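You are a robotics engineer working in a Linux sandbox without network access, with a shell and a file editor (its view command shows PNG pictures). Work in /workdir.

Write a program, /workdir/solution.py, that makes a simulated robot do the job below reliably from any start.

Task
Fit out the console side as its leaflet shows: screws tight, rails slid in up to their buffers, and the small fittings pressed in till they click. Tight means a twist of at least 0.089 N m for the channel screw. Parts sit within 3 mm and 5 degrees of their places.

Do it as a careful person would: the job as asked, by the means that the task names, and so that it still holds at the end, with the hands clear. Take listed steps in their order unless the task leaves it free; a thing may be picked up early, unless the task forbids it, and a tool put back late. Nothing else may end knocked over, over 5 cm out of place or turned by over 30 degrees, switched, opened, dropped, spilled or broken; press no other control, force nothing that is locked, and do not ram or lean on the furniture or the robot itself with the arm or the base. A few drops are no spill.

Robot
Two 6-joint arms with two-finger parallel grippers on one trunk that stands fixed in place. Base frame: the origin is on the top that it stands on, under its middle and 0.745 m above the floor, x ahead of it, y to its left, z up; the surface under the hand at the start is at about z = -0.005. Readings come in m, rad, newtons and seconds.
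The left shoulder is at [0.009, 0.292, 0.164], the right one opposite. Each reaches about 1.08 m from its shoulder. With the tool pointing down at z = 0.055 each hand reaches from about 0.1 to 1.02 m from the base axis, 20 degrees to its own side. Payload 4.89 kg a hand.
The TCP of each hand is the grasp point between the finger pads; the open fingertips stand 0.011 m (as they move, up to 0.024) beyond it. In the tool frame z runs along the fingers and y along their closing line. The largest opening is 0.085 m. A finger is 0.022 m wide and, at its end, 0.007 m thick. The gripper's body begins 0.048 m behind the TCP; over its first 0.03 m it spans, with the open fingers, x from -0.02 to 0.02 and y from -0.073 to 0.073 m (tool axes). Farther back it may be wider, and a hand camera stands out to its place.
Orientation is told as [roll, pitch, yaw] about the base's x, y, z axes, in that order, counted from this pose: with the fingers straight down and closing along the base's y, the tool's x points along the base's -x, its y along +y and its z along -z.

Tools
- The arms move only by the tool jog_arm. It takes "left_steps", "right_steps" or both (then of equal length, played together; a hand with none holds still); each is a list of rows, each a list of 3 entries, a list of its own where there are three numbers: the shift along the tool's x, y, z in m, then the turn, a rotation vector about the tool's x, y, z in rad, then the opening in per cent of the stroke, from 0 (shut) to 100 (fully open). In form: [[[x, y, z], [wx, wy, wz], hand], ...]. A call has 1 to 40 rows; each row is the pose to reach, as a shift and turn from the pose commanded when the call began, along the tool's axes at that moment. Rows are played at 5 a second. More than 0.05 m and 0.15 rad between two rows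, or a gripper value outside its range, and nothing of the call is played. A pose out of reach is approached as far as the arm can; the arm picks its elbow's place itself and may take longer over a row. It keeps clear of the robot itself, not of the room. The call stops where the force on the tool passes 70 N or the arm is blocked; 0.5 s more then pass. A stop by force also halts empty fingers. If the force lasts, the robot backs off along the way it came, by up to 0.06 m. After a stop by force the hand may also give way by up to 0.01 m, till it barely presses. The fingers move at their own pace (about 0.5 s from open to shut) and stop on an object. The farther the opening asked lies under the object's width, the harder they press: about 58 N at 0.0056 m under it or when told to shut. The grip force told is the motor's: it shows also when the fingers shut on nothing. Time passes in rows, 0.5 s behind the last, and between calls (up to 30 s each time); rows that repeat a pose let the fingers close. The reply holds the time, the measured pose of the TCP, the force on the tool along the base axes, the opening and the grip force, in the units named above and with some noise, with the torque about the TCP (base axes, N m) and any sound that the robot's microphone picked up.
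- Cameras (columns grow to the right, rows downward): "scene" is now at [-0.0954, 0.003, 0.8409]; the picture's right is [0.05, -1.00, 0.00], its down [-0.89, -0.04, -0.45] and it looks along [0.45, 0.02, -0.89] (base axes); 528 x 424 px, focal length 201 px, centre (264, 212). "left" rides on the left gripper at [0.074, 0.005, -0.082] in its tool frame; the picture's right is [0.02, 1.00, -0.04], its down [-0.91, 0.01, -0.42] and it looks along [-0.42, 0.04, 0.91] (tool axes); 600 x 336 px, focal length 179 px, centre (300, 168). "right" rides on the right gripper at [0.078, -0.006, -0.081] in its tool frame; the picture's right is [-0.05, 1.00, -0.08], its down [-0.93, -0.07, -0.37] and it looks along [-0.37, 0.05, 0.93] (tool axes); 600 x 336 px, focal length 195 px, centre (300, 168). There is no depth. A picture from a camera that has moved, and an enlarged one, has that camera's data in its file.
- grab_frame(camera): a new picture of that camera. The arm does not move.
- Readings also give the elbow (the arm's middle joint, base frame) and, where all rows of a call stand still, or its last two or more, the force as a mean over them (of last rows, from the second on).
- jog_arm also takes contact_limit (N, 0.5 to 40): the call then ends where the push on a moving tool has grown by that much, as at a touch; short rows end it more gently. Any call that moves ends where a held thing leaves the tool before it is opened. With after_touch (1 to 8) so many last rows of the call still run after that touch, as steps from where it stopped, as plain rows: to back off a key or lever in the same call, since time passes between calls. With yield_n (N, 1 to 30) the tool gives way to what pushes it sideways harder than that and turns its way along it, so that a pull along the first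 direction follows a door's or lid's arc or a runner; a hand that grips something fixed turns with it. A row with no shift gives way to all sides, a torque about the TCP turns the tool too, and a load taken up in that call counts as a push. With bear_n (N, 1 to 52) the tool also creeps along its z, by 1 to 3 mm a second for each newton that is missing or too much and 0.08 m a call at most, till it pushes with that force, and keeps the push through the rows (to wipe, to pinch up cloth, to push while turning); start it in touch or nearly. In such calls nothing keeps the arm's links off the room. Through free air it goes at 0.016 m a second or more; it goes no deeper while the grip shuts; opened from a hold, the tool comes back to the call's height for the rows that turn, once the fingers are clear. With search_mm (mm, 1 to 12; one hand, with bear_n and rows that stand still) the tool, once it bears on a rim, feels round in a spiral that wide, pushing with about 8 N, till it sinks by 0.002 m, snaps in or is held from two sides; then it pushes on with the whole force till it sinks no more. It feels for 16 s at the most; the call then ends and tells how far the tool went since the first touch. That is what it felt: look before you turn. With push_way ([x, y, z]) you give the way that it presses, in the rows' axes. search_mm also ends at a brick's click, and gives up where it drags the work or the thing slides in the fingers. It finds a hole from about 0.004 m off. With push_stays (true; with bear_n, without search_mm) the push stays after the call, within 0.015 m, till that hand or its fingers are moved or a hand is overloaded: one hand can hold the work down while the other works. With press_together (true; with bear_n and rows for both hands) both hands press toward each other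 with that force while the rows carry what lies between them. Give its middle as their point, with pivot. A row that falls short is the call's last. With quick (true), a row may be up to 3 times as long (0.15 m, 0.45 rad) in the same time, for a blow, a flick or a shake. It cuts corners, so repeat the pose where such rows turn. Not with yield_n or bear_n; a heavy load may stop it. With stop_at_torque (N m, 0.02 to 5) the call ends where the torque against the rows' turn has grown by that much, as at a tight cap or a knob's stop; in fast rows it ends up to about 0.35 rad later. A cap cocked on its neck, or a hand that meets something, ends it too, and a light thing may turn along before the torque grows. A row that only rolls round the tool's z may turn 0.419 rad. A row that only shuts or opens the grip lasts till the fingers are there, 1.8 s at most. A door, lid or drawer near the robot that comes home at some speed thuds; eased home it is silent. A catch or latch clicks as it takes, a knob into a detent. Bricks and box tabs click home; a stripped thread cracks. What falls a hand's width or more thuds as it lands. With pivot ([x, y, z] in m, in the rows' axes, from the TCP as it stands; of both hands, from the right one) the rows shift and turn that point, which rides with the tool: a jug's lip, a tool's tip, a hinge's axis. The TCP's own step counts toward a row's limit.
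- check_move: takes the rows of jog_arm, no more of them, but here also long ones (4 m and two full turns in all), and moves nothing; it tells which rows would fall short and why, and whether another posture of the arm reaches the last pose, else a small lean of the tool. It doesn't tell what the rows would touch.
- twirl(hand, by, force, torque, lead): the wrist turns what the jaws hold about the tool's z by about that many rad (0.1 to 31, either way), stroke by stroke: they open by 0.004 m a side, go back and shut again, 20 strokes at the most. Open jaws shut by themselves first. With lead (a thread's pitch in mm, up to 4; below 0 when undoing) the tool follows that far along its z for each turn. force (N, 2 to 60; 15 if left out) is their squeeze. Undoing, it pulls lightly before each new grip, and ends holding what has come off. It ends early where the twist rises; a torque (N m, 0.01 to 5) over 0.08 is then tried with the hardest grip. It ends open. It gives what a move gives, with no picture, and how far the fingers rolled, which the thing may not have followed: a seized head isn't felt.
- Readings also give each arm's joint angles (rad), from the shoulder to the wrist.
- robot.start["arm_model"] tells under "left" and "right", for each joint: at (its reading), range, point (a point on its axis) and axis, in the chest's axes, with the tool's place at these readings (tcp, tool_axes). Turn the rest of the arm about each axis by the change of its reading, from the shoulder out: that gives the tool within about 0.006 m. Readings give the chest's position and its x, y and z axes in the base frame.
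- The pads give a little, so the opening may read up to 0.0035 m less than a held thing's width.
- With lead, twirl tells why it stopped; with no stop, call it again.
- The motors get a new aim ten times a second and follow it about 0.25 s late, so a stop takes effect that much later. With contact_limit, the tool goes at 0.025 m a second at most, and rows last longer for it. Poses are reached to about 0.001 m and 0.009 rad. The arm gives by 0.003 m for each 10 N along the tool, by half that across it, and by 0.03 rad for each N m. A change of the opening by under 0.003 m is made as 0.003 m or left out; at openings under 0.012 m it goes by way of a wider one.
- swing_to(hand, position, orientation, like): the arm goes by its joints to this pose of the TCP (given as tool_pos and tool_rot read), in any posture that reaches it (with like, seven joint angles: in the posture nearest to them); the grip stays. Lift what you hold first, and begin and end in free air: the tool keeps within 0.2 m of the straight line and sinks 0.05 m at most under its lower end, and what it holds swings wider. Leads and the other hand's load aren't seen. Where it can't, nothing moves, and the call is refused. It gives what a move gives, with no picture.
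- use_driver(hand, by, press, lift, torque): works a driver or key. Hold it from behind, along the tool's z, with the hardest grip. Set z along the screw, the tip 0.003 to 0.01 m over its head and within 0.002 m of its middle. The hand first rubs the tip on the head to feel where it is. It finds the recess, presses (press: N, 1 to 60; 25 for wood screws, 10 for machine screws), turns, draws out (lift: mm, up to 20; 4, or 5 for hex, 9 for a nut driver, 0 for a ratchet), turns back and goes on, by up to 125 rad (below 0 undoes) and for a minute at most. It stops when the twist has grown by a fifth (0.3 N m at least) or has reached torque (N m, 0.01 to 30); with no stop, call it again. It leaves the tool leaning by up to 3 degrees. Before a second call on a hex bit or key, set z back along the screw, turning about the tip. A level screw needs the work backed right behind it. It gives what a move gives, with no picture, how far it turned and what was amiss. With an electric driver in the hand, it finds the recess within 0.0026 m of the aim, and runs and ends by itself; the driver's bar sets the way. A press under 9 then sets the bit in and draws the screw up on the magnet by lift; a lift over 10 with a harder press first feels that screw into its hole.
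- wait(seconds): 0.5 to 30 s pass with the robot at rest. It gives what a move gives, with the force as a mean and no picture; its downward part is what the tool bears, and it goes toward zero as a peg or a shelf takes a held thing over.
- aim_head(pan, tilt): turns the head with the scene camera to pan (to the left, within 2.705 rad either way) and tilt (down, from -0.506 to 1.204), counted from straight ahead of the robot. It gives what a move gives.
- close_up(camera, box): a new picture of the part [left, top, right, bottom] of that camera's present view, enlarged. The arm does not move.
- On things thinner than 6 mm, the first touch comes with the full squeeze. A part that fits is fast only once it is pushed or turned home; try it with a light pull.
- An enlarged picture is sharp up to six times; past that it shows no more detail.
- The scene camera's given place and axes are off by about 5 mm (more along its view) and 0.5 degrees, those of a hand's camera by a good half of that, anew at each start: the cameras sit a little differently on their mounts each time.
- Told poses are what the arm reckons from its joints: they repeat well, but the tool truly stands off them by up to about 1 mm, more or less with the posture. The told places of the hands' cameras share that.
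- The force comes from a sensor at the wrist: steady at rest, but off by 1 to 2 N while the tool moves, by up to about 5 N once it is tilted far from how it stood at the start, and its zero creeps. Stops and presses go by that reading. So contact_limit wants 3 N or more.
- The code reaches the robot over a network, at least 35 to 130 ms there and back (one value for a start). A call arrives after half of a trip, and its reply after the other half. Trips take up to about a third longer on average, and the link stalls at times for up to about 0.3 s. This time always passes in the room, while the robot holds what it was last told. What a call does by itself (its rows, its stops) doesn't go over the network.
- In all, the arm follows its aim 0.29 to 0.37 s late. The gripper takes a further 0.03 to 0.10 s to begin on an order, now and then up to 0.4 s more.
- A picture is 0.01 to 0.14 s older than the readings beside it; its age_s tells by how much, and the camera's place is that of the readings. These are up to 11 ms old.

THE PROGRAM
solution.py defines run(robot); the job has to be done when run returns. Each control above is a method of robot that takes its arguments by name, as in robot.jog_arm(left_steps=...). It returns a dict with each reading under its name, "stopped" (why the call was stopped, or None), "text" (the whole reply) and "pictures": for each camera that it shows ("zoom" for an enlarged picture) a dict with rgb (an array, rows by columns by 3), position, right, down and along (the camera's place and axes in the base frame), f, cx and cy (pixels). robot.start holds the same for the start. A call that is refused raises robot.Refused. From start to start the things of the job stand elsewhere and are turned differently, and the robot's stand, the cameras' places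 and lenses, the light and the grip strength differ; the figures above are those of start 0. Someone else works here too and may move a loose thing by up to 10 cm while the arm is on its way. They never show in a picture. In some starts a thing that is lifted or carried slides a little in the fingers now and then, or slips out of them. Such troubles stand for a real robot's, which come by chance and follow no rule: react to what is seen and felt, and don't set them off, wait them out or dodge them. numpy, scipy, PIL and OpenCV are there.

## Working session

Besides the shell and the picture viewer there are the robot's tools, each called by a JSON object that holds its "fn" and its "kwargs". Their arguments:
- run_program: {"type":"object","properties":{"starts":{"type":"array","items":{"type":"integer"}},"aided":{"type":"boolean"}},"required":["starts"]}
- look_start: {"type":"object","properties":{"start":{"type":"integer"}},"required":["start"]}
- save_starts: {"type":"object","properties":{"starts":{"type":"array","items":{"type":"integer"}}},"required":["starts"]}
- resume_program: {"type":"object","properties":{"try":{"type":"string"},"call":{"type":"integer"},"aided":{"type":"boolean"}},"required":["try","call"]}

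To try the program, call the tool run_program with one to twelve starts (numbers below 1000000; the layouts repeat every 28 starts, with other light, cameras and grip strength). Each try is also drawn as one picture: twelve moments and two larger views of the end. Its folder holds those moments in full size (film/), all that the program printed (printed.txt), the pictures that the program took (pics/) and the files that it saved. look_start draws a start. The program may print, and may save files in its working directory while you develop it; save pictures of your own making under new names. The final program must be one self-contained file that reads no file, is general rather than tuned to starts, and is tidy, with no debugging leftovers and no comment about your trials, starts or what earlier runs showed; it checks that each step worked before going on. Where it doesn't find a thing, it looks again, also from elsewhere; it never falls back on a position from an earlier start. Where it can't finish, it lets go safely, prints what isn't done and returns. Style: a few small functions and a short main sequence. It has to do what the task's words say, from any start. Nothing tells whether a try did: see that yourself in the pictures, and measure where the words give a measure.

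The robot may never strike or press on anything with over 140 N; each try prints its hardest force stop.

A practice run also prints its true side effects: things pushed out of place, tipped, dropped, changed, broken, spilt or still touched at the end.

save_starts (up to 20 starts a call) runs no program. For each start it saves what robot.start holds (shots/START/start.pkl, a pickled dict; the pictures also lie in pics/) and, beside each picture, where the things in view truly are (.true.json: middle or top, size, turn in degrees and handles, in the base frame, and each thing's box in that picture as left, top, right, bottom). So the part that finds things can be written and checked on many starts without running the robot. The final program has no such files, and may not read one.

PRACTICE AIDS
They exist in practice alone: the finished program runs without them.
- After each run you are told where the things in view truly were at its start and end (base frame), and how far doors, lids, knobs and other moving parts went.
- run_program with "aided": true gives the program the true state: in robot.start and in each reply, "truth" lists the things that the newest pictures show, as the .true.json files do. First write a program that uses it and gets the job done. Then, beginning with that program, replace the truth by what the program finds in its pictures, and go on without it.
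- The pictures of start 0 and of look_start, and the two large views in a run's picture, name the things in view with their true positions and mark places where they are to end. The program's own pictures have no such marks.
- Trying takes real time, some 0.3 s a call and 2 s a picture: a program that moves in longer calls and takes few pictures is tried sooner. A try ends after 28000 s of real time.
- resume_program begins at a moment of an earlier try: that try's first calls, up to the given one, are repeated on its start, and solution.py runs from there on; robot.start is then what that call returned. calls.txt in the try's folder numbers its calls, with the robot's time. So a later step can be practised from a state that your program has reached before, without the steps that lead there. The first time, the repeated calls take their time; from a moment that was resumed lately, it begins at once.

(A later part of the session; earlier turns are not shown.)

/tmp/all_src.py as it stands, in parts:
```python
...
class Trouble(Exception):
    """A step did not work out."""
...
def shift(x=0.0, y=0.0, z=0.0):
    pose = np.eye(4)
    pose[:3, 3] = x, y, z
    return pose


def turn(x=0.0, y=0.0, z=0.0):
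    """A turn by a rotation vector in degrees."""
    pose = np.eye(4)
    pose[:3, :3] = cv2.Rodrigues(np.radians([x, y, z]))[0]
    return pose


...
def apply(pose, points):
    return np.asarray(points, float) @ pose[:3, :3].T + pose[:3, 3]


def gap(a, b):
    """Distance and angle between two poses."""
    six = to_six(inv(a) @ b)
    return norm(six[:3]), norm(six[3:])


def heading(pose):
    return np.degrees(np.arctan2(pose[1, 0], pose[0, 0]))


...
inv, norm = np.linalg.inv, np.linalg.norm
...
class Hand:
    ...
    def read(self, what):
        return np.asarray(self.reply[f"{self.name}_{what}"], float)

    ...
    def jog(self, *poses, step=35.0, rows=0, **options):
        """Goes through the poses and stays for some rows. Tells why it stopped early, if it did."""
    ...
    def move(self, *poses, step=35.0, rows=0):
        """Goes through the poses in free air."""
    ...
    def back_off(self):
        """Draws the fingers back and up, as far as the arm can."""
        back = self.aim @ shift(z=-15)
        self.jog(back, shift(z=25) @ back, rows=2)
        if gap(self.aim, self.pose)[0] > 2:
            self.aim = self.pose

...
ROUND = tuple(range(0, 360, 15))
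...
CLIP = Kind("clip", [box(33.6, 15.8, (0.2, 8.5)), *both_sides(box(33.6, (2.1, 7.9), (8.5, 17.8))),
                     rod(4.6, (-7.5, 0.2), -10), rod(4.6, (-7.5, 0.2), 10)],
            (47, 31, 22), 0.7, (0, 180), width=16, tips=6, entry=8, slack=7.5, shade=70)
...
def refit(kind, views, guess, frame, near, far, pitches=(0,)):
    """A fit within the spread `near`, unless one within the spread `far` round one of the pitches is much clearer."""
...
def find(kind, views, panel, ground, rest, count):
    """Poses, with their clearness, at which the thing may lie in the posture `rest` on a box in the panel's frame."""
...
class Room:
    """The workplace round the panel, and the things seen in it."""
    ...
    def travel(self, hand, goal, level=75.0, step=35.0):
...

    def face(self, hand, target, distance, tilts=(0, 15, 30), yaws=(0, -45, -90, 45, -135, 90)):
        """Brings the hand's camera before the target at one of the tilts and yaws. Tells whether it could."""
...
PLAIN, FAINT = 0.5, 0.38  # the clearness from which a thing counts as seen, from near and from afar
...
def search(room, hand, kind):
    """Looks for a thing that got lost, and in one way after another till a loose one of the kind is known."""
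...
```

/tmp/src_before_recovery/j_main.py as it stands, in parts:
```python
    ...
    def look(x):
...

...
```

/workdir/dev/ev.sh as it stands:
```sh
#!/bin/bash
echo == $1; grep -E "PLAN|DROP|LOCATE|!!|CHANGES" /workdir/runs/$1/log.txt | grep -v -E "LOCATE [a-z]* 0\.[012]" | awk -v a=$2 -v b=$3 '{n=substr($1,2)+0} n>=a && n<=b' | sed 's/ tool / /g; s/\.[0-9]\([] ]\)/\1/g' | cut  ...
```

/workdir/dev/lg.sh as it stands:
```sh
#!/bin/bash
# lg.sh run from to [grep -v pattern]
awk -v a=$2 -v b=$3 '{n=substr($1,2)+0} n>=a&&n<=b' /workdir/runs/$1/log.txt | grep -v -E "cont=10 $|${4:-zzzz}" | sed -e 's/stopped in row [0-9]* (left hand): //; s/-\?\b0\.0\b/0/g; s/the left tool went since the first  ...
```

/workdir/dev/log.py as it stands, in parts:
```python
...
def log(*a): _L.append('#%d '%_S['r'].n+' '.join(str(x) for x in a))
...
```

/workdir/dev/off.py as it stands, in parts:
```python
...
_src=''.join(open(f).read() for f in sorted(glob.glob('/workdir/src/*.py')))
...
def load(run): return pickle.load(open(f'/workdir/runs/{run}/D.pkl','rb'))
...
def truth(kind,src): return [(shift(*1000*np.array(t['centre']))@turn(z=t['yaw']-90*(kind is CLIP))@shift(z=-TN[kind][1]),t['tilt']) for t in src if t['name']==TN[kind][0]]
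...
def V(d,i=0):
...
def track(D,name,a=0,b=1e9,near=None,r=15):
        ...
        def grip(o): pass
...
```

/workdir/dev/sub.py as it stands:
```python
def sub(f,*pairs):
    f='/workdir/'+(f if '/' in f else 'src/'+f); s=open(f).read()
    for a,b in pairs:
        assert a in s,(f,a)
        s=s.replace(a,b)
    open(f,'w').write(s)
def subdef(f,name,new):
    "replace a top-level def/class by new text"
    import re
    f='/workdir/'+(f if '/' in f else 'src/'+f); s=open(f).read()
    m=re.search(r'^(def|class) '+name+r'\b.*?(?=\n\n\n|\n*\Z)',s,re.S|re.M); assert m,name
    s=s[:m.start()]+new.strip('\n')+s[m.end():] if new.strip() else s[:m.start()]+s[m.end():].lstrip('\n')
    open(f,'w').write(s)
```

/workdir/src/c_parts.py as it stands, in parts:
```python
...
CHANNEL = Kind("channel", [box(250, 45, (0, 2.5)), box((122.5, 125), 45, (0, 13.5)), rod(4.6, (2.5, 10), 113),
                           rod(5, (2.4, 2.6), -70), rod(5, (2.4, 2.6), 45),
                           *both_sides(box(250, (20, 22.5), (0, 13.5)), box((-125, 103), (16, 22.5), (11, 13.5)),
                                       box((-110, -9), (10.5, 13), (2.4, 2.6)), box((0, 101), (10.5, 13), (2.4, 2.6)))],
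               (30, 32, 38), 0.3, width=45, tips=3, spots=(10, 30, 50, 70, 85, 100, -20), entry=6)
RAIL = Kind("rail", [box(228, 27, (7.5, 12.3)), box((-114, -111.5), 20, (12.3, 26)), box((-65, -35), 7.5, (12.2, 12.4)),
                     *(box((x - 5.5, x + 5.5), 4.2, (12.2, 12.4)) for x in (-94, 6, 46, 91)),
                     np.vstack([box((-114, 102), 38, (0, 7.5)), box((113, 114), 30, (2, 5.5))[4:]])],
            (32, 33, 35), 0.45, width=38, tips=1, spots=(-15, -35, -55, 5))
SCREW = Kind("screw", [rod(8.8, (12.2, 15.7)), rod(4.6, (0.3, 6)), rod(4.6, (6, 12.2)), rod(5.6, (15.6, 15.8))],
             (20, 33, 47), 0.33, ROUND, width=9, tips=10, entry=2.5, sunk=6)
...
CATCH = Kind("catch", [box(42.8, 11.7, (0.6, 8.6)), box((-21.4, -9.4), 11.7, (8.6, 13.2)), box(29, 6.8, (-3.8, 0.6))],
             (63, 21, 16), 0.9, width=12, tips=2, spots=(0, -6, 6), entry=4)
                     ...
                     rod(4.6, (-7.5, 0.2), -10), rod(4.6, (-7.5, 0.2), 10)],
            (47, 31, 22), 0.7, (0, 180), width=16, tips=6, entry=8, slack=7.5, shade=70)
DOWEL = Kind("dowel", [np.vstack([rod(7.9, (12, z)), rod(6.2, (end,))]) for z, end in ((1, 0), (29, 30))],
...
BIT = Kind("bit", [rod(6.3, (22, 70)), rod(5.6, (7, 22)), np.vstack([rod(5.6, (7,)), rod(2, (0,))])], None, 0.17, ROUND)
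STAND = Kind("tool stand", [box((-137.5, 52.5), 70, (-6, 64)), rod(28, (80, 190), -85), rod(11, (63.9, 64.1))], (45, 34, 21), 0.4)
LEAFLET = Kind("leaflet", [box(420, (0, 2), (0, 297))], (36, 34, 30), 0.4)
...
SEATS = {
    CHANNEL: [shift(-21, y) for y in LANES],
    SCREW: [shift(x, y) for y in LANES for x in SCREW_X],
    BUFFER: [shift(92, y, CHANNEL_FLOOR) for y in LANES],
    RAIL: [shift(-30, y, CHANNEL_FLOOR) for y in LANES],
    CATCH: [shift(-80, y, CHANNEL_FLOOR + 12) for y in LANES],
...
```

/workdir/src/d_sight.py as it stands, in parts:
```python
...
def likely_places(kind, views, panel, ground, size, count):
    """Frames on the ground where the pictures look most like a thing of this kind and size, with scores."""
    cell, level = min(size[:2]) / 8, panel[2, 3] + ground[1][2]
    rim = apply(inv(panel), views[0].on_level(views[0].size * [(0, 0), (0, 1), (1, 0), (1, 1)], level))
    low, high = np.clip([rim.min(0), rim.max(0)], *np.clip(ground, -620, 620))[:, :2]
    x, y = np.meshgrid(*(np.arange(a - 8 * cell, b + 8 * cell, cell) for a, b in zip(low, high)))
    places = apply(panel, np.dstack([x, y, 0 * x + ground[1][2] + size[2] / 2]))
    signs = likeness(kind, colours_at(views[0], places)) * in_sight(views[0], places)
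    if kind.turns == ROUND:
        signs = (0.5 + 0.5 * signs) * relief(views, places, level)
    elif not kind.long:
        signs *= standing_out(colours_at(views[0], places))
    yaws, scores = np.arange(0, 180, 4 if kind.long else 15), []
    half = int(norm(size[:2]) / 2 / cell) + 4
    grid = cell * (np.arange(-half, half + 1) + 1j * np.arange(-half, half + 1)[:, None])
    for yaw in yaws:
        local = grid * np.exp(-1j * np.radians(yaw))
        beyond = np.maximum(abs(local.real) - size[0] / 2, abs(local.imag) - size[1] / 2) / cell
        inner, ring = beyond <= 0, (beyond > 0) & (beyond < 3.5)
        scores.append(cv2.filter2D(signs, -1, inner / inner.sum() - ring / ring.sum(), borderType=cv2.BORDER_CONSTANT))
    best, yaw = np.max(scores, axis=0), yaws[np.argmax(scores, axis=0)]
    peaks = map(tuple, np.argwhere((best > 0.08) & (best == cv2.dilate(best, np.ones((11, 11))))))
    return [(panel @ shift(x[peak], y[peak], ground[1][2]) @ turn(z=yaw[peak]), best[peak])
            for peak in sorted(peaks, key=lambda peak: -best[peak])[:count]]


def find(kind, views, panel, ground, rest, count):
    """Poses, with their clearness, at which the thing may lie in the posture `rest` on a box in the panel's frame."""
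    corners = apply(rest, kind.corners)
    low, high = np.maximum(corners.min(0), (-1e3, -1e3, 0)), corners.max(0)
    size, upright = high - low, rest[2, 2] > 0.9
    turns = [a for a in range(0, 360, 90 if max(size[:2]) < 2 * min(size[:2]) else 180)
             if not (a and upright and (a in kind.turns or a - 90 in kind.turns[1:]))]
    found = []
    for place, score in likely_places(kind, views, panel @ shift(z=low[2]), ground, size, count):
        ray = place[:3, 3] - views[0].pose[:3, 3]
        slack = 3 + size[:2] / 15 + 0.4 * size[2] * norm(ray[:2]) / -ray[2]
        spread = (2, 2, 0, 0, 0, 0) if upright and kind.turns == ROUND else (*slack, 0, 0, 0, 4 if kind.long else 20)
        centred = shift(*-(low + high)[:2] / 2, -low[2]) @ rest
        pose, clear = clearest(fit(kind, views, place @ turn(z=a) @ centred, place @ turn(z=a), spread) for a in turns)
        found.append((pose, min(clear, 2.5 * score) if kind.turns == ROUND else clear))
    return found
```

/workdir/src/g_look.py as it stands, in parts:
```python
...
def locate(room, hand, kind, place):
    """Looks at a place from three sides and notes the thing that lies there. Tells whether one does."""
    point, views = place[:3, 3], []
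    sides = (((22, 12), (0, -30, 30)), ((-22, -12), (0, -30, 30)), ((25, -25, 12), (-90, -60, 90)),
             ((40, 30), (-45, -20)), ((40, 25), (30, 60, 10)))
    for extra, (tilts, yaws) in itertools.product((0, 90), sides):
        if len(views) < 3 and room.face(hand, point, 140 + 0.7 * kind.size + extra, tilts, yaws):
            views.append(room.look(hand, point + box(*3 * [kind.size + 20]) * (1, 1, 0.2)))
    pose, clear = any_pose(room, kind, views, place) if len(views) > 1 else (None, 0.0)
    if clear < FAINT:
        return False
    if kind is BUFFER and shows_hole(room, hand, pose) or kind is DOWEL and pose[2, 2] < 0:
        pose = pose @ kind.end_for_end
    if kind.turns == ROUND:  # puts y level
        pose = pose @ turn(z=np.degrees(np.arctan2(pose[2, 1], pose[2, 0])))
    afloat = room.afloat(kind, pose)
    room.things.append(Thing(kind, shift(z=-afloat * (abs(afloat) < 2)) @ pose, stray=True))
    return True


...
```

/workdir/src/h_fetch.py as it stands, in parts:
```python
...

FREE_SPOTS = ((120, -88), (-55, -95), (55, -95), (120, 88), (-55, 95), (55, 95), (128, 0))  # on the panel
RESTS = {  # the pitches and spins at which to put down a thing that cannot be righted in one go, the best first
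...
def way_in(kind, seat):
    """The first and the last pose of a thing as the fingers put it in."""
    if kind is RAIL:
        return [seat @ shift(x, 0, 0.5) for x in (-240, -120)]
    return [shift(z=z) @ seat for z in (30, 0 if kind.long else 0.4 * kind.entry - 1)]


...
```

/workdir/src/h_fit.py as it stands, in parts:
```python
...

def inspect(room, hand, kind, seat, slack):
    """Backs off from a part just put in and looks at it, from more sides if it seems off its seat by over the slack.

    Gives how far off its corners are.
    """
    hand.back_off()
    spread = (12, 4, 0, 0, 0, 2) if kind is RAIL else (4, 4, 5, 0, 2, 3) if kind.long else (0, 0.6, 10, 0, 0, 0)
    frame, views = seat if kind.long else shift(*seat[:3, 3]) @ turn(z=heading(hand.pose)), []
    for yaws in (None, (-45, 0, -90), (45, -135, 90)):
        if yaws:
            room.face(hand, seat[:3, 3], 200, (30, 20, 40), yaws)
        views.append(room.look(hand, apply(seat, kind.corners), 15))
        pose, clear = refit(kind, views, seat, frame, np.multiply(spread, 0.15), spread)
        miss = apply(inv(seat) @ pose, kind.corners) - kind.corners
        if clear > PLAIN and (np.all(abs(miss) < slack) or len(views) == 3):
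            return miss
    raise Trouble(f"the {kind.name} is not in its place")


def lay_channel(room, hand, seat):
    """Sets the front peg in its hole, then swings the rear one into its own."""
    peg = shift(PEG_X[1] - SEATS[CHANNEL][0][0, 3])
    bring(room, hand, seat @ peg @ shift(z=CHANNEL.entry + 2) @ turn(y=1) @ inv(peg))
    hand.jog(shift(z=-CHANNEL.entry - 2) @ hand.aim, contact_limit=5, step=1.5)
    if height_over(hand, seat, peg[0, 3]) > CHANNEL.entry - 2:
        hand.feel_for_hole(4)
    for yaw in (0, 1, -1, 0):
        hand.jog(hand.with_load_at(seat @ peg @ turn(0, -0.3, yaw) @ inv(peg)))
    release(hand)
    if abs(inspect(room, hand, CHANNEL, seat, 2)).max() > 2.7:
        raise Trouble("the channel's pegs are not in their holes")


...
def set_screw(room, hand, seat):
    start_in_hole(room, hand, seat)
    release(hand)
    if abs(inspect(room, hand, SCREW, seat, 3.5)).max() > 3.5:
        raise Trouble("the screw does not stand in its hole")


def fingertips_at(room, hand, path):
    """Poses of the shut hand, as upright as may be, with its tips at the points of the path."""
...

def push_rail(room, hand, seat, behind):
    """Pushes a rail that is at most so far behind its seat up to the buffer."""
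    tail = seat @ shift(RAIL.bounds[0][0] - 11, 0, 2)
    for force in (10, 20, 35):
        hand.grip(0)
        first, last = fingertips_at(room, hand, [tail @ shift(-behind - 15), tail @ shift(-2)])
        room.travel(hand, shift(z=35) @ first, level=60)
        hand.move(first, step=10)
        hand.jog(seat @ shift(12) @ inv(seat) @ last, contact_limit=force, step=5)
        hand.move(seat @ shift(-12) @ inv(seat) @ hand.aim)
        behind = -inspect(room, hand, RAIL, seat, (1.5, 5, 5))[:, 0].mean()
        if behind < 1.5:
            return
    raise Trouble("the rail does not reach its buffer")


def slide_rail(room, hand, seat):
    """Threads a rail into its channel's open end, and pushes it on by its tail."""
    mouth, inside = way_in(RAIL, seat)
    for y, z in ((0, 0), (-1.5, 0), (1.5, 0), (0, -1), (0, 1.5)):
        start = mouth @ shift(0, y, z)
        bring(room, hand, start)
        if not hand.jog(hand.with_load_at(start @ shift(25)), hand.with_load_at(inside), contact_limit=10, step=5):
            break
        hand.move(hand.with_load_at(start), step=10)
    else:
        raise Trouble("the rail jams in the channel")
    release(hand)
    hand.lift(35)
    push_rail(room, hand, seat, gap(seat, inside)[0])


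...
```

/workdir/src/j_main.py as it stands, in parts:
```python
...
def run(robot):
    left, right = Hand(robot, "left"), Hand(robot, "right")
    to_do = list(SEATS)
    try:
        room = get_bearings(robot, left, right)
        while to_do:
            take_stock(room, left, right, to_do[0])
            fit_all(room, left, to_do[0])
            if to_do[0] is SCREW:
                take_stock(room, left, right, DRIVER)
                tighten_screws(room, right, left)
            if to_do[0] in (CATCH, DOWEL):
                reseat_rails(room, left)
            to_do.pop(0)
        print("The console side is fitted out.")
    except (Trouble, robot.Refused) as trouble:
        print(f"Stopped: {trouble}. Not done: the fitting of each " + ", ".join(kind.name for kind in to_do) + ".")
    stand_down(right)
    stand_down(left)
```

View /tmp/m.png

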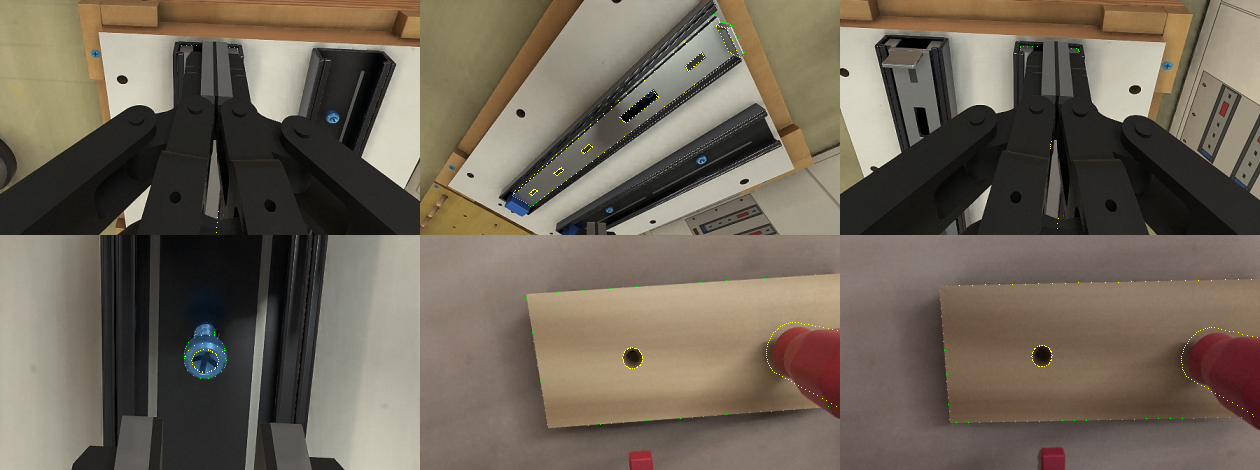

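```bash
cd /workdir && for r in runs/05[23]_*; do echo -n "${r#runs/}: "; grep -E "reseat_rails" $r/log.txt | awk '{printf "%s %s %s; ", $1,$5,$11}'; echo; done; dev/lg.sh 053_start11 436 447;  dev/lg.sh 053_start11 824 846
```

```text
052_start19: #543 [-0.2 true[-0.6; #546 [-0.2 true[-0.1; #839 [0.3 true[-1.0; #842 [0.2 true[-0.6; 
053_start11: #553 [-0.1 true[-0.4; #556 [-0.9 true[-0.0; #827 [-0.4 true[-0.4; #830 [-1.1 true[-0.4; 
053_start13: #583 [-0.2 true[0.1; #586 [-0.8 true[0.4; #909 [-0.9 true[-0.1; #912 [-1.1 true[-0.2; 
053_start15: #708 [-1.7 true[-0.4; #723 [-0.7 true[0.0; 
053_start16: #506 [-0.2 true[-0.8; #509 [-0.6 true[-0.3; 
053_start2: #550 [-0.5 true[1.1; #553 [-1.1 true[0.9; #837 [-0.8 true[0.5; #841 [-0.8 true[0.8; 
053_start3: #539 [-0.3 true[-0.1; #542 [-0.6 true[0.2; #880 [-1.2 true[-0.1; #896 [-0.4 true[0.0; 
053_start32: #547 [-0.9 true[-0.2; #550 [0.1 true[0.2; 
053_start36: #533 [-0.6 true[1.2; #536 [-0.8 true[0.8; #815 [-1.0 true[0.7; #830 [-0.9 true[1.0; 
053_start39: #638 [-0.5 true[-0.6; #641 [-0.1 true[-0.3; #914 [-0.8 true[0.1; #917 [-0.5 true[-0.6; 
053_start42: #523 [-0.2 true[-0.2; #526 [0.3 true[-0.1; #892 [-1.1 true[-0.4; #907 [-0.1 true[0.1; 
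#440 jog l [-154.5 -45.0 29.2] F [1 2 2] w0.0 cont=10 touch
#443 inspect rail 0.42 [-0.2 -0.3 0 0 0 0] true[0.8 -0.3 -0.5 0.3]t0
#446 inspect rail 0.84 [0.6 -0.3 0 0 0 0] true[0 -0.2 -0.5 0.2]t0
#446 PART rail
#827 reseat_rails rail 0.97 [-0.4 0.2 0 0 0 0] true[-0.4 0.5 -0.5 0.4]t0
#830 reseat_rails rail 0.97 [-1.1 0.4 0 0 0 0] true[-0.4 0.2 -0.5 0.4]t0
#836 jog l [-158.6 45.3 30.9] F [2 2 1] w0.0 cont=10 touch
#839 inspect rail 0.52 [-7.6 5.2 0 0 0 0.4] true[8.1 -4.5 -0.5 -1.0]t0
#842 inspect rail 0.70 [0.9 0.7 0 0 0 -0.1] true[-0.4 0 -0.5 -0.5]t0
```

```bash
cd /workdir && cat > /tmp/e.py <<'EOF'
exec(open('/workdir/dev/sub.py').read())
subdef('h_fit.py','reseat_rails','''
def reseat_rails(room, hand, slack):
    """Pushes on a rail that has come off its buffer by more than the slack."""
    for seat in hand.panel @ SEATS[RAIL]:
        lag = rail_lag(room, hand, seat)
        if lag > slack:
            push_rail(room, hand, seat, lag)
''')
subdef('h_fit.py','push_rail','''
def rail_lag(room, hand, seat):
    """Looks how far a rail stands short of its buffer. One that does not show there may still be where it was let go."""
    room.face(hand, apply(seat, (-40, 0, 0)), 200)
    view = room.look(hand, apply(seat, RAIL.corners))
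    pose, clear = refit(RAIL, [view], seat, seat, (2, 1, 0, 0, 0, 0), (20, 2, 0, 0, 0, 0))
    return -apply(inv(seat), pose[:3, 3])[0] if clear > PLAIN else RAIL_LET_GO


def push_rail(room, hand, seat, lag):
    """Pushes a rail that is at most so far behind its seat up to the buffer."""
    tail = seat @ shift(RAIL.bounds[0][0] - 11, 0, 2)
    for force in (10, 20, 35):
        hand.grip(0)
        first, last = fingertips_at(room, hand, [tail @ shift(-lag - 15), tail @ shift(-2)])
        room.travel(hand, shift(z=35) @ first, level=60)
        hand.move(first, step=10)
        hand.jog(seat @ shift(12) @ inv(seat) @ last, contact_limit=force, step=5)
        hand.move(seat @ shift(-12) @ inv(seat) @ hand.aim)
        hand.back_off()
        lag = rail_lag(room, hand, seat)
        if lag < 1.5:
            return
    raise Trouble("the rail does not reach its buffer")
''')
sub('h_fit.py',("push_rail(room, hand, seat, gap(seat, inside)[0])","push_rail(room, hand, seat, RAIL_LET_GO)"),
("(12, 4, 0, 0, 0, 2) if kind is RAIL else (4, 4, 5","(4, 4, 5"))
subdef('h_fit.py','inspect','''
def inspect(room, hand, kind, seat, slack):
    """Backs off from a part just put in, and makes sure that it is within the slack of its seat: if in doubt, from more sides."""
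    hand.back_off()
    spread = (4, 4, 5, 0, 2, 3) if kind.long else (0, 0.6, 10, 0, 0, 0)
    frame, views = seat if kind.long else shift(*seat[:3, 3]) @ turn(z=heading(hand.pose)), []
    for yaws, least, share in ((None, PLAIN, 0.8), ((-45, 0, -90), PLAIN, 0.8), ((45, -135, 90), FAINT, 1)):
        if yaws:
            room.face(hand, seat[:3, 3], 200, (30, 20, 40), yaws)
        views.append(room.look(hand, apply(seat, kind.corners), 15))
        pose, clear = refit(kind, views, seat, frame, np.multiply(spread, 0.15), spread)
        if clear > least and abs(apply(inv(seat) @ pose, kind.corners) - kind.corners).max() < share * slack:
            return
    raise Trouble(f"the {kind.name} is not in its place")
''')
sub('h_fit.py',('''    if abs(inspect(room, hand, CHANNEL, seat, 2)).max() > 2.7:
        raise Trouble("the channel's pegs are not in their holes")''','''    inspect(room, hand, CHANNEL, seat, 2.7)'''),
('''    if abs(inspect(room, hand, SCREW, seat, 3.5)).max() > 3.5:
        raise Trouble("the screw does not stand in its hole")''','''    inspect(room, hand, SCREW, seat, 3.7)'''))
sub('h_fetch.py',("for x in (-240, -120)]","for x in (-240, -RAIL_LET_GO)]"),("FREE_SPOTS = ","RAIL_LET_GO = 120  # how far short of its seat the fingers leave a rail\nFREE_SPOTS = "))
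sub('j_main.py',("reseat_rails(room, left)","reseat_rails(room, left, 1.0 if to_do[0] is CATCH else 1.8)"))
sub('c_parts.py',("(45, 34, 21), 0.4)","(45, 34, 21), 0.3)"))
EOF
python3 /tmp/e.py; grep -h "inspect screw" runs/05[23]_*/log.txt | awk '{print $7}' | sort -n | tr '\n' ' '; cat > /tmp/b.py <<'EOF'
exec(open('dev/off.py').read())
R=[]
for run in sorted(glob.glob('runs/04[2679]_*')+glob.glob('runs/05[0-3]_*')):
    try: D=load(run[5:])
    except Exception: continue
    ds=[d for d in D if d['tag']=='find' and d['kind']=='clip']
    dw=[d for d in D if d['tag']=='find' and d['kind']=='dowel']
    sp=[d for d in D if d['tag'] in('spot','check_load') and d['kind']=='clip']
    R.append((run[5:],ds[:2],dw[:2],sp[:6]))
pickle.dump(R,open('/tmp/clips.pkl','wb')); print(len(R))
EOF
python3 /tmp/b.py
```

```text
-2.5 -2.4 -2.4 -2.4 -2.3 -2.3 -2.1 -2.0 -1.9 -1.9 -1.8 -1.8 -1.8 -1.8 -1.7 -1.7 -1.6 -1.6 -1.4 -1.4 -1.2 -1.1 -1.1 -1.1 -1.0 -0.9 -0.8 -0.7 -0.7 -0.4 -0.4 -0.3 -0.3 -0.3 -0.2 -0.2 0.0 0.2 0.4 0.4 0.5 0.6 0.6 1.5 38
```

```bash
cd /workdir && sed -i 's/inspect(room, hand, SCREW, seat, 3.7)/inspect(room, hand, SCREW, seat, 4)/' src/h_fit.py && cat > /tmp/b.py <<'EOF'
exec(open('dev/off.py').read())
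R=pickle.load(open('/tmp/clips.pkl','rb'))
var=sys.argv[1]
if 'r' in var:
    exec(compile(_src.replace("    if kind.turns == ROUND:\n        signs = (0.5","    if kind.turns == ROUND or kind is CLIP:\n        signs = (0.5").replace("found.append((pose, min(clear, 2.5 * score) if kind.turns == ROUND else clear))","found.append((pose, clear, score))"),'x','exec'))
else: exec(compile(_src.replace("found.append((pose, min(clear, 2.5 * score) if kind.turns == ROUND else clear))","found.append((pose, clear, score))"),'x','exec'))
if 's' in var: CLIP.shade=999
if 'm' in var: CLIP.shade=95
out=[]
for run,ds,dw,sp in R:
    if not ds or len(ds[0]['v'])<2 or run[:3] in('049','050'): continue
    d=ds[0]; vs=[V(d,0),V(d,1)]; PN=d['PN']
    F=[r for pair in (vs,vs[::-1]) for r in find(CLIP,pair,PN,Room.FIXTURES['tray'],np.eye(4),10)]
    uv=[apply(inv(PN),P[:3,3])[:2] for P,*_ in F]
    tq=[max([r[1:] for r,p in zip(F,uv) if norm(p-(u,-24))<4],default=(0,0)) for u in (329.5,394.5)]
    others=[(270,20),(360,20),(210,-24),(250,-24),(230,-24),(265,-24),(329.5,-24),(394.5,-24)]
    fq=max([(*r[1:],*p) for r,p in zip(F,uv) if min(norm(p-o) for o in others)>22],default=(0,0,0,0))
    out.append((min(t[0] for t in tq),min(t[1] for t in tq),*fq))
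out=np.array(out); print(var,'true q',np.sort(out[:,0])[[0,1,2,3,8,16,-1]],'score',np.sort(out[:,1])[[0,1,2,8,16]],'\n false q',np.sort(out[:,2])[[16,-5,-3,-2,-1]],'margin',np.sort(out[:,0]-out[:,2])[:4]); print(out[np.argsort(-out[:,2])[:4],2:].round(2).tolist())
EOF
(python3 /tmp/b.py x; python3 /tmp/b.py s; python3 /tmp/b.py m ) & (python3 /tmp/b.py rs;python3 /tmp/b.py rm) ; wait
```

```text
x true q [0.   0.27 0.29 0.32 0.39 0.46 0.68] score [0.   0.22 0.24 0.26 0.29] 
 false q [0.14 0.23 0.26 0.3  0.32] margin [-0.3   0.09  0.12  0.13]
[[0.32, 0.17, 300.25, 62.44], [0.3, 0.22, 249.87, 7.17], [0.26, 0.15, 249.97, 4.94], [0.24, 0.15, 250.32, 6.03]]
rs true q [0.   0.   0.   0.   0.   0.43 0.67] score [0.   0.   0.   0.   0.12] 
 false q [0.16 0.24 0.27 0.29 0.33] margin [-0.29 -0.24 -0.19 -0.19]
[[0.33, 0.14, 300.04, 62.5], [0.29, 0.14, 235.18, -50.39], [0.27, 0.21, 242.99, -0.13], [0.24, 0.15, 165.74, -118.19]]
s true q [0.28 0.28 0.31 0.32 0.39 0.48 0.66] score [0.15 0.22 0.25 0.27 0.3 ] 
 false q [0.18 0.3  0.32 0.33 0.33] margin [-0.05 -0.03 -0.01  0.12]
[[0.33, 0.23, 207.6, -69.54], [0.33, 0.18, 299.99, 62.45], [0.32, 0.31, 208.0, -69.4], [0.31, 0.28, 249.99, 7.23]]
rm true q [0.   0.   0.   0.   0.3  0.46 0.64] score [0.   0.   0.   0.11 0.11] 
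 false q [0.15 0.25 0.25 0.26 0.32] margin [-0.24 -0.2  -0.18 -0.17]
[[0.32, 0.14, 300.13, 62.39], [0.26, 0.21, 243.13, -0.21], [0.25, 0.17, 189.31, 12.29], [0.25, 0.11, 245.58, 1.38]]
m true q [0.26 0.31 0.32 0.34 0.39 0.48 0.64] score [0.18 0.24 0.25 0.27 0.29] 
 false q [0.15 0.26 0.27 0.31 0.31] margin [-0.05  0.05  0.12  0.13]
[[0.31, 0.19, 300.12, 62.42], [0.31, 0.28, 249.99, 7.23], [0.27, 0.17, 235.18, -1.82], [0.26, 0.16, 235.36, -1.89]]
```

```bash
cd /workdir && cat > /tmp/e.py <<'EOF'
exec(open('/workdir/dev/sub.py').read())
sub('c_parts.py',("(47, 31, 22), 0.7, (0, 180)","(47, 31, 22), 0.45, (0, 180)"),("shade=70","shade=95"))
sub('d_sight.py',("np.argwhere((best > 0.08) & (best == cv2.dilate(best, np.ones((11, 11)))))","np.argwhere(((best > 0.08) & (best == cv2.dilate(best, np.ones((11, 11)))))[8:-8, 8:-8]) + 8"))
EOF
python3 /tmp/e.py; python3 /tmp/b.py x & cat > /tmp/a.py <<'EOF'
exec(open('dev/off.py').read())
R=pickle.load(open('/tmp/clips.pkl','rb'))
o={'spot':[],'check_load':[]}
for run,ds,dw,sp in R:
    if run[:3] in ('047','049','050','051'): continue
    for d in sp:
        P,q=refit(CLIP,[V(d)],d['guess'],d['frame'],*d['spread']); T=truth(CLIP,d['T'])
        e=min([gap(P,Q)[0] for Q,_ in T],default=0); o[d['tag']].append((round(q,2),round(e,1),run[2:].replace('_start','_'),round(gap(P,d['guess'])[0],1)))
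for k,v in o.items(): print(k,len(v),sorted(v)[:4],sorted(v,key=lambda x:-x[1])[:4])
EOF
python3 /tmp/a.py | sed 's/np.float64//g'; wait
```

```text
spot 81 [(0.8, (0.5), '6_32', (0.5)), (0.8, (0.7), '6_17', (0.3)), (0.81, (0.7), '6_32', (0.1)), (0.82, (0.6), '6_32', (1.1))] [(1.23, (7.0), '3_15', (0.2)), (1.07, (1.7), '6_18', (0.3)), (1.58, (1.7), '3_36', (0.4)), (1.13, (1.6), '6_18', (0.1))]
check_load 38 [(1.23, (1.1), '6_18', (0.1)), (1.34, (1.5), '2_7', (0.7)), (1.35, (0.5), '3_3', (0.1)), (1.35, (0.7), '3_42', (0.1))] [(1.61, (1.7), '3_36', (0.7)), (1.34, (1.5), '2_7', (0.7)), (1.66, (1.4), '3_36', (0.7)), (1.64, (1.2), '2_10', (0.9))]
x true q [0.41 0.48 0.5  0.53 0.61 0.75 1.  ] score [0.18 0.24 0.25 0.27 0.29] 
 false q [0.14 0.39 0.41 0.43 0.48] margin [-0.07  0.08  0.19  0.27]
[[0.48, 0.28, 249.99, 7.23], [0.43, 0.17, 235.18, -1.82], [0.41, 0.16, 235.36, -1.89], [0.4, 0.16, 249.96, 4.97]]
```

```bash
cd /workdir && dev/ev.sh 053_start16 690 900; dev/lg.sh 053_start16 800 857 'spot|CHANGES'
```

```text
== 053_start16
#695 PLAN dowel at [334 -115 -38 0 -0] [334 -115 4 0 -0] c0 w8 goal [-110 -107 -12 0 0] [-110 -107 30 0 0]
#707 !! STOP stopped in row 12 (left hand): the held thing left the tool; the commanded pose is now the measured one
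#707 !! TROUBLE the left arm was stopped in row 12 (left hand): the held thing left the tool; the commanded pose is 
#720 CHANGES 1.6[277 -113 -21] 1.4[194 -140 -29] 0.8[-167 142 -36]
#729 LOCATE dowel 0.41 [288 -120 -34 14 125] true[267 223 105]t0
#731 PLAN dowel at [288 -120 -34 14 125] [282 -111 6 14 125] c0 w8 goal [-110 -107 -12 0 0] [-110 -107 30 0 0]
#740 !! not taken dowel w18 False
#750 CHANGES 1.4[193 -140 -36] 1.4[277 -113 -21] 0.8[-167 143 -35]
#759 LOCATE dowel 0.69 [207 -154 -39 90 139] true[-0 0 0]t90
#778 PLAN dowel at [184 -135 -38 90 -41] [196 -157 -17 0 90] c361 w27 goal [131 -77 4 90 -135] [116 -95 27 30 -45]
#802 LOCATE dowel 1.85 [136 -84 4 90 175] true[-0 -0 0]t90
#828 PLAN dowel at [106 -81 4 90 -5] [124 -82 25 0 -5] c193 w8 goal [-44 -84 4 90 -135] [-57 -97 25 0 -135]
#852 LOCATE dowel 1.74 [-44 -84 4 89 -135] true[0 -0 -0]t90
#853 PLAN dowel at [-44 -84 4 89 -135] [-69 -109 21 60 -135] c234 w8 goal [-110 -107 -12 0 60] [-102 -93 24 29 60]
#853 !! TROUBLE the left arm has no free way
#856 PLAN dowel at [-44 -84 4 89 -135] [-69 -109 21 60 -135] c234 w8 goal [-110 -107 -12 0 60] [-102 -93 24 29 60]
#856 !! TROUBLE the left arm has no free way
#859 PLAN dowel at [-44 -84 4 89 -135] [-69 -109 21 60 -135] c234 w8 goal [-110 -107 -12 0 60] [-102 -93 24 29 60]
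#859 !! TROUBLE the left arm has no free way
#862 PLAN dowel at [-44 -84 4 89 -135] [-69 -109 21 60 -135] c234 w8 goal [-110 -107 -12 0 60] [-102 -93 24 29 60]
#862 !! TROUBLE the left arm has no free way
#865 PLAN dowel at [-44 -84 4 89 -135] [-69 -109 21 60 -135] c234 w8 goal [-110 -107 -12 0 60] [-102 -93 24 29 60]
#865 !! TROUBLE the left arm has no free way
#802 LOCATE dowel 1.85 [136 -84 4 90 175] true[-0.4 0 0.4]t90
#828 PLAN dowel at [106 -81 4 90 -5] tool [124 -82 25 0 -5] c193 w8 goal [-44 -84 4 90 -135] tool [-57 -97 25 0 -135]
#841 jog l [-44.1 -83.9 3.9] F [0 1 3] w7.6 cont=5 
#852 LOCATE dowel 1.74 [-44 -84 4 89 -135] true[0.3 -0.6 -0.1]t90
#853 PLAN dowel at [-44 -84 4 89 -135] tool [-69 -109 21 60 -135] c234 w8 goal [-110 -107 -12 0 60] tool [-102 -93 24 29 60]
#853 !! TROUBLE the left arm has no free way
#856 PLAN dowel at [-44 -84 4 89 -135] tool [-69 -109 21 60 -135] c234 w8 goal [-110 -107 -12 0 60] tool [-102 -93 24 29 60]
#856 !! TROUBLE the left arm has no free way
```

```bash
cd /workdir && sed -n 850,858p runs/053_start16/calls.txt | cut -c1-100; dev/ev.sh 053_start15 80 1000 | grep -v -E "PLAN (buffer|rail|catch)"
```

```text
850 1320.3 s check_move
851 1323.5 s jog_arm
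852 1323.6 s close_up
853 1333.5 s check_move
854 1334.8 s wait
855 1336.2 s jog_arm
856 1337.0 s check_move
857 1338.3 s wait
858 1339.8 s jog_arm
== 053_start15
#84 PLAN channel at [-336 -38 -33 0 7] [-306 -34 -9 0 7] c7 w45 goal [-21 -45 0 0 0] [9 -45 24 0 0]
#89 !! not taken channel w55 True
#95 PLAN channel at [-335 -38 -35 0 8] [-321 -36 -10 10 8] c11 w45 goal [-21 -45 0 0 0] [-7 -45 25 10 0]
#120 PLAN channel at [-325 -123 -33 0 14] [-311 -120 -8 10 14] c11 w45 goal [-21 45 0 0 0] [-7 45 25 10 0]
#154 PLAN screw at [239 -72 -32 0 0] [239 -72 2 0 0] c0 w9 goal [-91 -45 0 0 0] [-91 -45 34 0 0]
#174 PLAN screw at [290 -72 -32 0 0] [290 -72 2 0 0] c0 w9 goal [24 -45 0 0 0] [24 -45 34 0 0]
#194 PLAN screw at [340 -72 -32 0 0] [340 -72 2 0 0] c0 w9 goal [-91 45 0 0 0] [-91 45 34 0 0]
#215 PLAN screw at [390 -72 -32 0 0] [386 -72 3 10 -180] c10 w9 goal [24 45 0 0 0] [20 45 35 10 180]
#239 !! TROUBLE the screw meets something on its way
#242 !! STOP stopped in row 22 (left hand): the held thing left the tool; the commanded pose is now the measured one
#242 !! TROUBLE the left arm was stopped in row 22 (left hand): the held thing left the tool; the commanded pose is 
#255 CHANGES 1.7[69 52 5] 1.5[73 -42 19] 1.3[51 121 7]
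#264 LOCATE screw 0.42 [70 62 13 94 -180] true[-37 99 37]t2
#277 !! no plan screw
#277 !! TROUBLE the screw cannot be gripped
#288 CHANGES 1.7[71 51 5] 1.5[72 -42 19] 1.3[52 120 7]
#297 LOCATE screw 0.35 [74 62 12 81 -175] true[12 101 50]t2
#306 LOCATE screw 0.41 [68 -44 43 49 -2] true[-3 5 -60]t2
#308 PLAN screw at [68 -44 43 49 -2] [87 -44 68 30 -0] c167 w9 goal [24 45 0 0 90] [24 51 31 19 86]
#313 !! not taken screw w16 True
#315 PLAN screw at [74 -43 43 49 -5] [94 -44 68 30 0] c167 w9 goal [24 45 0 0 90] [25 51 31 20 83]
#320 !! not taken screw w16 True
#322 PLAN screw at [81 -37 43 49 -7] [101 -39 68 30 -7] c167 w9 goal [24 45 0 0 90] [24 51 31 19 90]
#331 !! not taken screw w16 False
#341 CHANGES 1.7[71 52 5] 1.5[71 -41 19] 1.3[52 120 7]
#350 LOCATE screw 0.31 [60 61 14 90 0] true[-55 -89 -44]t2
#370 PLAN screw at [389 -72 -32 0 0] [385 -72 3 10 -180] c10 w9 goal [24 45 0 0 0] [20 45 35 10 180]
#404 !! TROUBLE the screw does not go into its hole
#422 LOCATE screw 1.53 [390 -74 -28 34 103] true[0 0 -1]t33
#423 PLAN screw at [390 -74 -28 34 103] [384 -58 3 25 114] c16 w9 goal [24 45 0 0 90] [24 41 35 10 -90]
#457 PLAN driver at [328 196 -36 0 54] [328 196 159 0 54] c2 w42 goal [1 1 20 0 90] [1 1 215 0 90]
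#736 PLAN clip at [329 -24 -26 0 0] [329 -24 4 0 0] c0 w16 goal [131 -45 0 0 90] [131 -45 30 0 90]
#765 PLAN clip at [394 -24 -26 0 0] [390 -24 5 10 -180] c10 w16 goal [131 45 0 0 90] [131 41 31 10 -90]
#777 !! STOP stopped in row 10 (left hand): the held thing left the tool; the commanded pose is now the measured one
#777 !! TROUBLE the left arm was stopped in row 10 (left hand): the held thing left the tool; the commanded pose is 
#790 CHANGES 1.9[179 -62 -28] 1.3[358 -22 -21] 0.5[134 -44 4]
#799 LOCATE clip 0.48 [176 -70 -34 91 -2] true[-0 -0 -0 -124]t90
#827 PLAN clip at [176 -70 -34 91 -2] [183 -70 -14 15 -0] c400 w34 goal [124 -84 8 90 -135] [119 -89 28 14 -134]
#851 LOCATE clip 0.69 [122 -83 8 92 -133] true[-0 -0 0 -26]t90
#874 PLAN clip at [122 -83 9 92 -133] [110 -97 27 1 47] c196 w34 goal [-51 -91 8 90 -135] [-64 -104 27 2 45]
#898 LOCATE clip 0.65 [-52 -91 8 91 -134] true[0 0 0 -26]t90
#902 PLAN clip at [-52 -91 8 91 -134] [-68 -107 22 70 -134] c222 w34 goal [329 -24 -26 0 0] [329 -10 -3 21 90]
#907 !! STOP the left forearm leant on something, up to 64 N | hardest press of base, trunk or arm so far: 57 N | stopped in 
#907 !! not taken clip w40 False
#908 !! STOP the left forearm leant on something, up to 12 N | hardest press of base, trunk or arm so far: 57 N
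#908 !! TROUBLE the left arm has no free way
#910 !! TROUBLE the left arm has no free way
#912 !! TROUBLE the left arm has no free way
#914 !! TROUBLE the left arm has no free way
#916 !! TROUBLE the left arm has no free way
```

```bash
cd /workdir && dev/lg.sh 053_start15 215 243 ; dev/lg.sh 053_start15 385 406; dev/lg.sh 053_start15 432 452; dev/lg.sh 053_start15 902 909; cat > /tmp/a.py <<'EOF'
exec(open('dev/off.py').read())
D=load('053_start15')
track(D,'console side',0,460)
track(D,'runner channel',140,460,(-21,45))
EOF
python3 /tmp/a.py | cut -c1-60 | tr '\n' ' '
```

```text
#215 PLAN screw at [390 -72 -32 0 0] tool [386 -72 3 10 -180] c10 w9 goal [24 45 0 0 0] tool [20 45 35 10 180]
#218 spot screw 1.76 [-0.1 -0.1 0 0 0 0] true[0.4 -0.3 0.2]t0
#220 spot screw 1.99 [-0.2 -0.2 0 0 0 0] true[0.6 0 0.2]t0
#228 check_load screw 1.12 [0 -0.3 0.2 0 0 0] true[0.8 -0.8 -0.7]t1
#230 jog l [23.7 45.3 0.1] F [-1 0 0] w8.7 cont=5 touch
#230 height 0.1
#231 jog l [23.1 45.1 0] F [3 -2 7] w8.7 bear=10 sear=3 went: [-0.0008, 0.0017, -0.0002]
#231 height 0
#238 check_load screw 0.97 [0 0.5 -1.5 0 0 0] true[0.6 -0.4 -1.0]t5
#239 jog l [24.3 45.2 11.3] F [-1 0 1] w8.7 cont=10 touch
#239 !! TROUBLE the screw meets something on its way
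#242 jog l [389.4 -72.7 -14.5] F [-1 0 0] w0.0 the held thing left the tool
#242 !! STOP the held thing left the tool
#242 !! TROUBLE the left arm was the held thing left the tool
#385 jog l [23.8 45.0 8.8] F [-1 0 1] w9.5 cont=5 touch
#385 height 8.8
#386 jog l [23.2 45.8 6.6] F [-5 2 10] w9.2 bear=10 sear=3 went: [0.0012, 0.001, -0.0022]
#386 height 6.6
#391 check_load screw 0.44 [0 0.5 1.6 0 0 0] true[0.1 -3.9 0.5]t34
#393 jog l [24.0 44.8 6.6] F [-1 0 1] w9.2 cont=5 touch
#393 height 6.6
#394 jog l [25.9 50.4 6.4] F [2 10 11] w9.2 bear=10 sear=5 went: [0.0054, -0.001, -0.0003]
#394 height 6.4
#399 check_load screw 0.41 [0 0.2 1.0 0 0 0] true[-0.5 -3.9 0.5]t34
#401 jog l [23.7 45.1 6.6] F [-1 0 1] w9.2 cont=5 touch
#401 height 6.6
#402 jog l [25.4 49.0 5.0] F [1 -0 5] w9.5 bear=10 sear=7 went: [0.004, -0.0009, -0.0016]
#402 height 5.0
#404 !! TROUBLE the screw does not go into its hole
#436 check_load screw 0.70 [0 0.2 0.8 0 0 0] true[0.4 -0.1 -1.1]t3
#438 jog l [23.9 44.6 5.8] F [-1 0 1] w8.7 cont=5 touch
#438 height 5.8
#439 jog l [23.4 44.1 -0.2] F [-1 0 1] w8.7 bear=10 sear=3 went: [-0.0009, 0.0011, -0.0058] | it sank and bears again, or is held from two sides
#442 inspect screw 1.02 [0 0.8 -0.7 0 0 0] true[-0.7 -0.4 -0.1]t0
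#452 FOLLOW [318.3 -60.4 -78.9] true
#452 PART driver
#902 PLAN clip at [-52 -91 8 91 -134] tool [-68 -107 22 70 -134] c222 w34 goal [329 -24 -26 0 0] tool [329 -10 -3 21 90]
#906 spot clip 0.94 [-0.3 0 -0.2 0 0 0] true[0.7 -0.2 0.6 -26.6]t90
#907 jog l [-86.9 -129.2 32.9] F [-3 3 0] w40.9 cont=10 the left forearm leant on something, up to 64 N | hardest press of base, trunk or arm so far: 57 N | the arm was blocked (forearm on s
#907 !! STOP the left forearm leant on something, up to 64 N | hardest press of base, trunk or arm so far: 57 N | stopped in row 9 (l
#907 !! not taken clip w40.9 False
#908 jog l [-96.8 -139.1 63.1] F [-3 3 -0] w40.9 the left forearm leant on something, up to 12 N | hardest press of base, trunk or arm so far: 57 N
#908 !! STOP the left forearm leant on something, up to 12 N | hardest press of base, trunk or arm so far: 57 N
#908 !! TROUBLE the left arm has no free way
70 [(-0.3, -0.9, -8.8, -79.0, 0)] 133 [(-0.1, 0.1, -8.8, -79.0, 0)] 142 [(-0.3, -0.9, -8.8, -79.0, 0)] 238 [(0.9, -0.1, -3.8, -78.0, 2)] 391 [(0.1, 1.1, -3.8, -78.0, 2)] 399 [(0.9, -0.1, -3.8, -78.0, 2)] 436 [(1.9, -0.3, -3.8, -79.0, 2)] 442 [(-0.3, -0.9, -8.8, -79.0, 0)] 142 [(-20.8, 44.9, 3.2, -79.0, 0)] 173 [(-22.0, 44.1, 3.2, -79.0, 0)] 213 [(-21.0, 43.9, 3.2, -79.0, 0)] 238 [(-21.8, 45.1, 9.2, -78.0, 2)] 399 [(-20.8, 44.9, 9.2, -78.0, 2)] 422 [(-20.0, 43.7, 8.2, -79.0, 2)] 442 [(-22.0, 44.1, 3.2, -79.0, 0)] 
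```

```bash
cd /workdir && grep -E "^#(231|907) " runs/053_start15/log.txt | head -3 | cut -c1-420; cat > /tmp/a.py <<'EOF'
import glob,re
o=[]
for f in sorted(glob.glob('runs/04[269]_*/log.txt')+glob.glob('runs/05[23]_*/log.txt')):
    part=None
    for l in open(f):
        if 'PART' in l: part=l.split()[-1]
        if part=='screw' and 'sear=' in l:
            z=float(re.search(r'\[(.*?)\]',l).group(1).split()[2]); o.append((z,'sank' in l,f[5:16]))
print(len(o),'sank',sorted(z for z,s,_ in o if s)[-12:],[ (z,f) for z,s,f in o if not s])
EOF
python3 /tmp/a.py; ls runs/053_start15/film | tail -4; cat > /tmp/a.py <<'EOF'
exec(open('dev/off.py').read())
f=sorted(glob.glob('runs/053_start15/film/*.png'))
print([(x[-20:],Image.open(x).size) for x in f[-3:]])
im=Image.open('runs/053_start15/film.png').crop((0,600,1280,1000)); im.save('/tmp/m.png')
EOF
python3 /tmp/a.py
```

```text
#231    jog l [23.1 45.1 -0.0] F [3 -2 7] w8.7 bear=10 sear=3 the left tool went since the first touch: [-0.0008, 0.0017, -0.0002]
#231    height -0.0
#907    jog l [-86.9 -129.2 32.9] F [-3 3 0] w40.9 cont=10 the left forearm leant on something, up to 64 N | hardest press of base, trunk or arm so far: 57 N | stopped in row 9 (left hand): the arm was blocked (forearm on something outside); the commanded pose is now the measured one
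120 sank [-0.3, -0.2, -0.2, -0.1, -0.1, -0.1, -0.1, -0.1, -0.1, 0.0, 0.0, 0.3] [(-2.1, '042_start11'), (-2.3, '042_start13'), (-2.6, '053_start11'), (-0.0, '053_start15'), (6.6, '053_start15'), (6.4, '053_start15'), (5.0, '053_start15')]
08_941s.png
09_1104s.png
10_1361s.png
11_1657s.png
[('15/film/09_1104s.png', (640, 400)), ('15/film/10_1361s.png', (640, 400)), ('15/film/11_1657s.png', (640, 400))]
```

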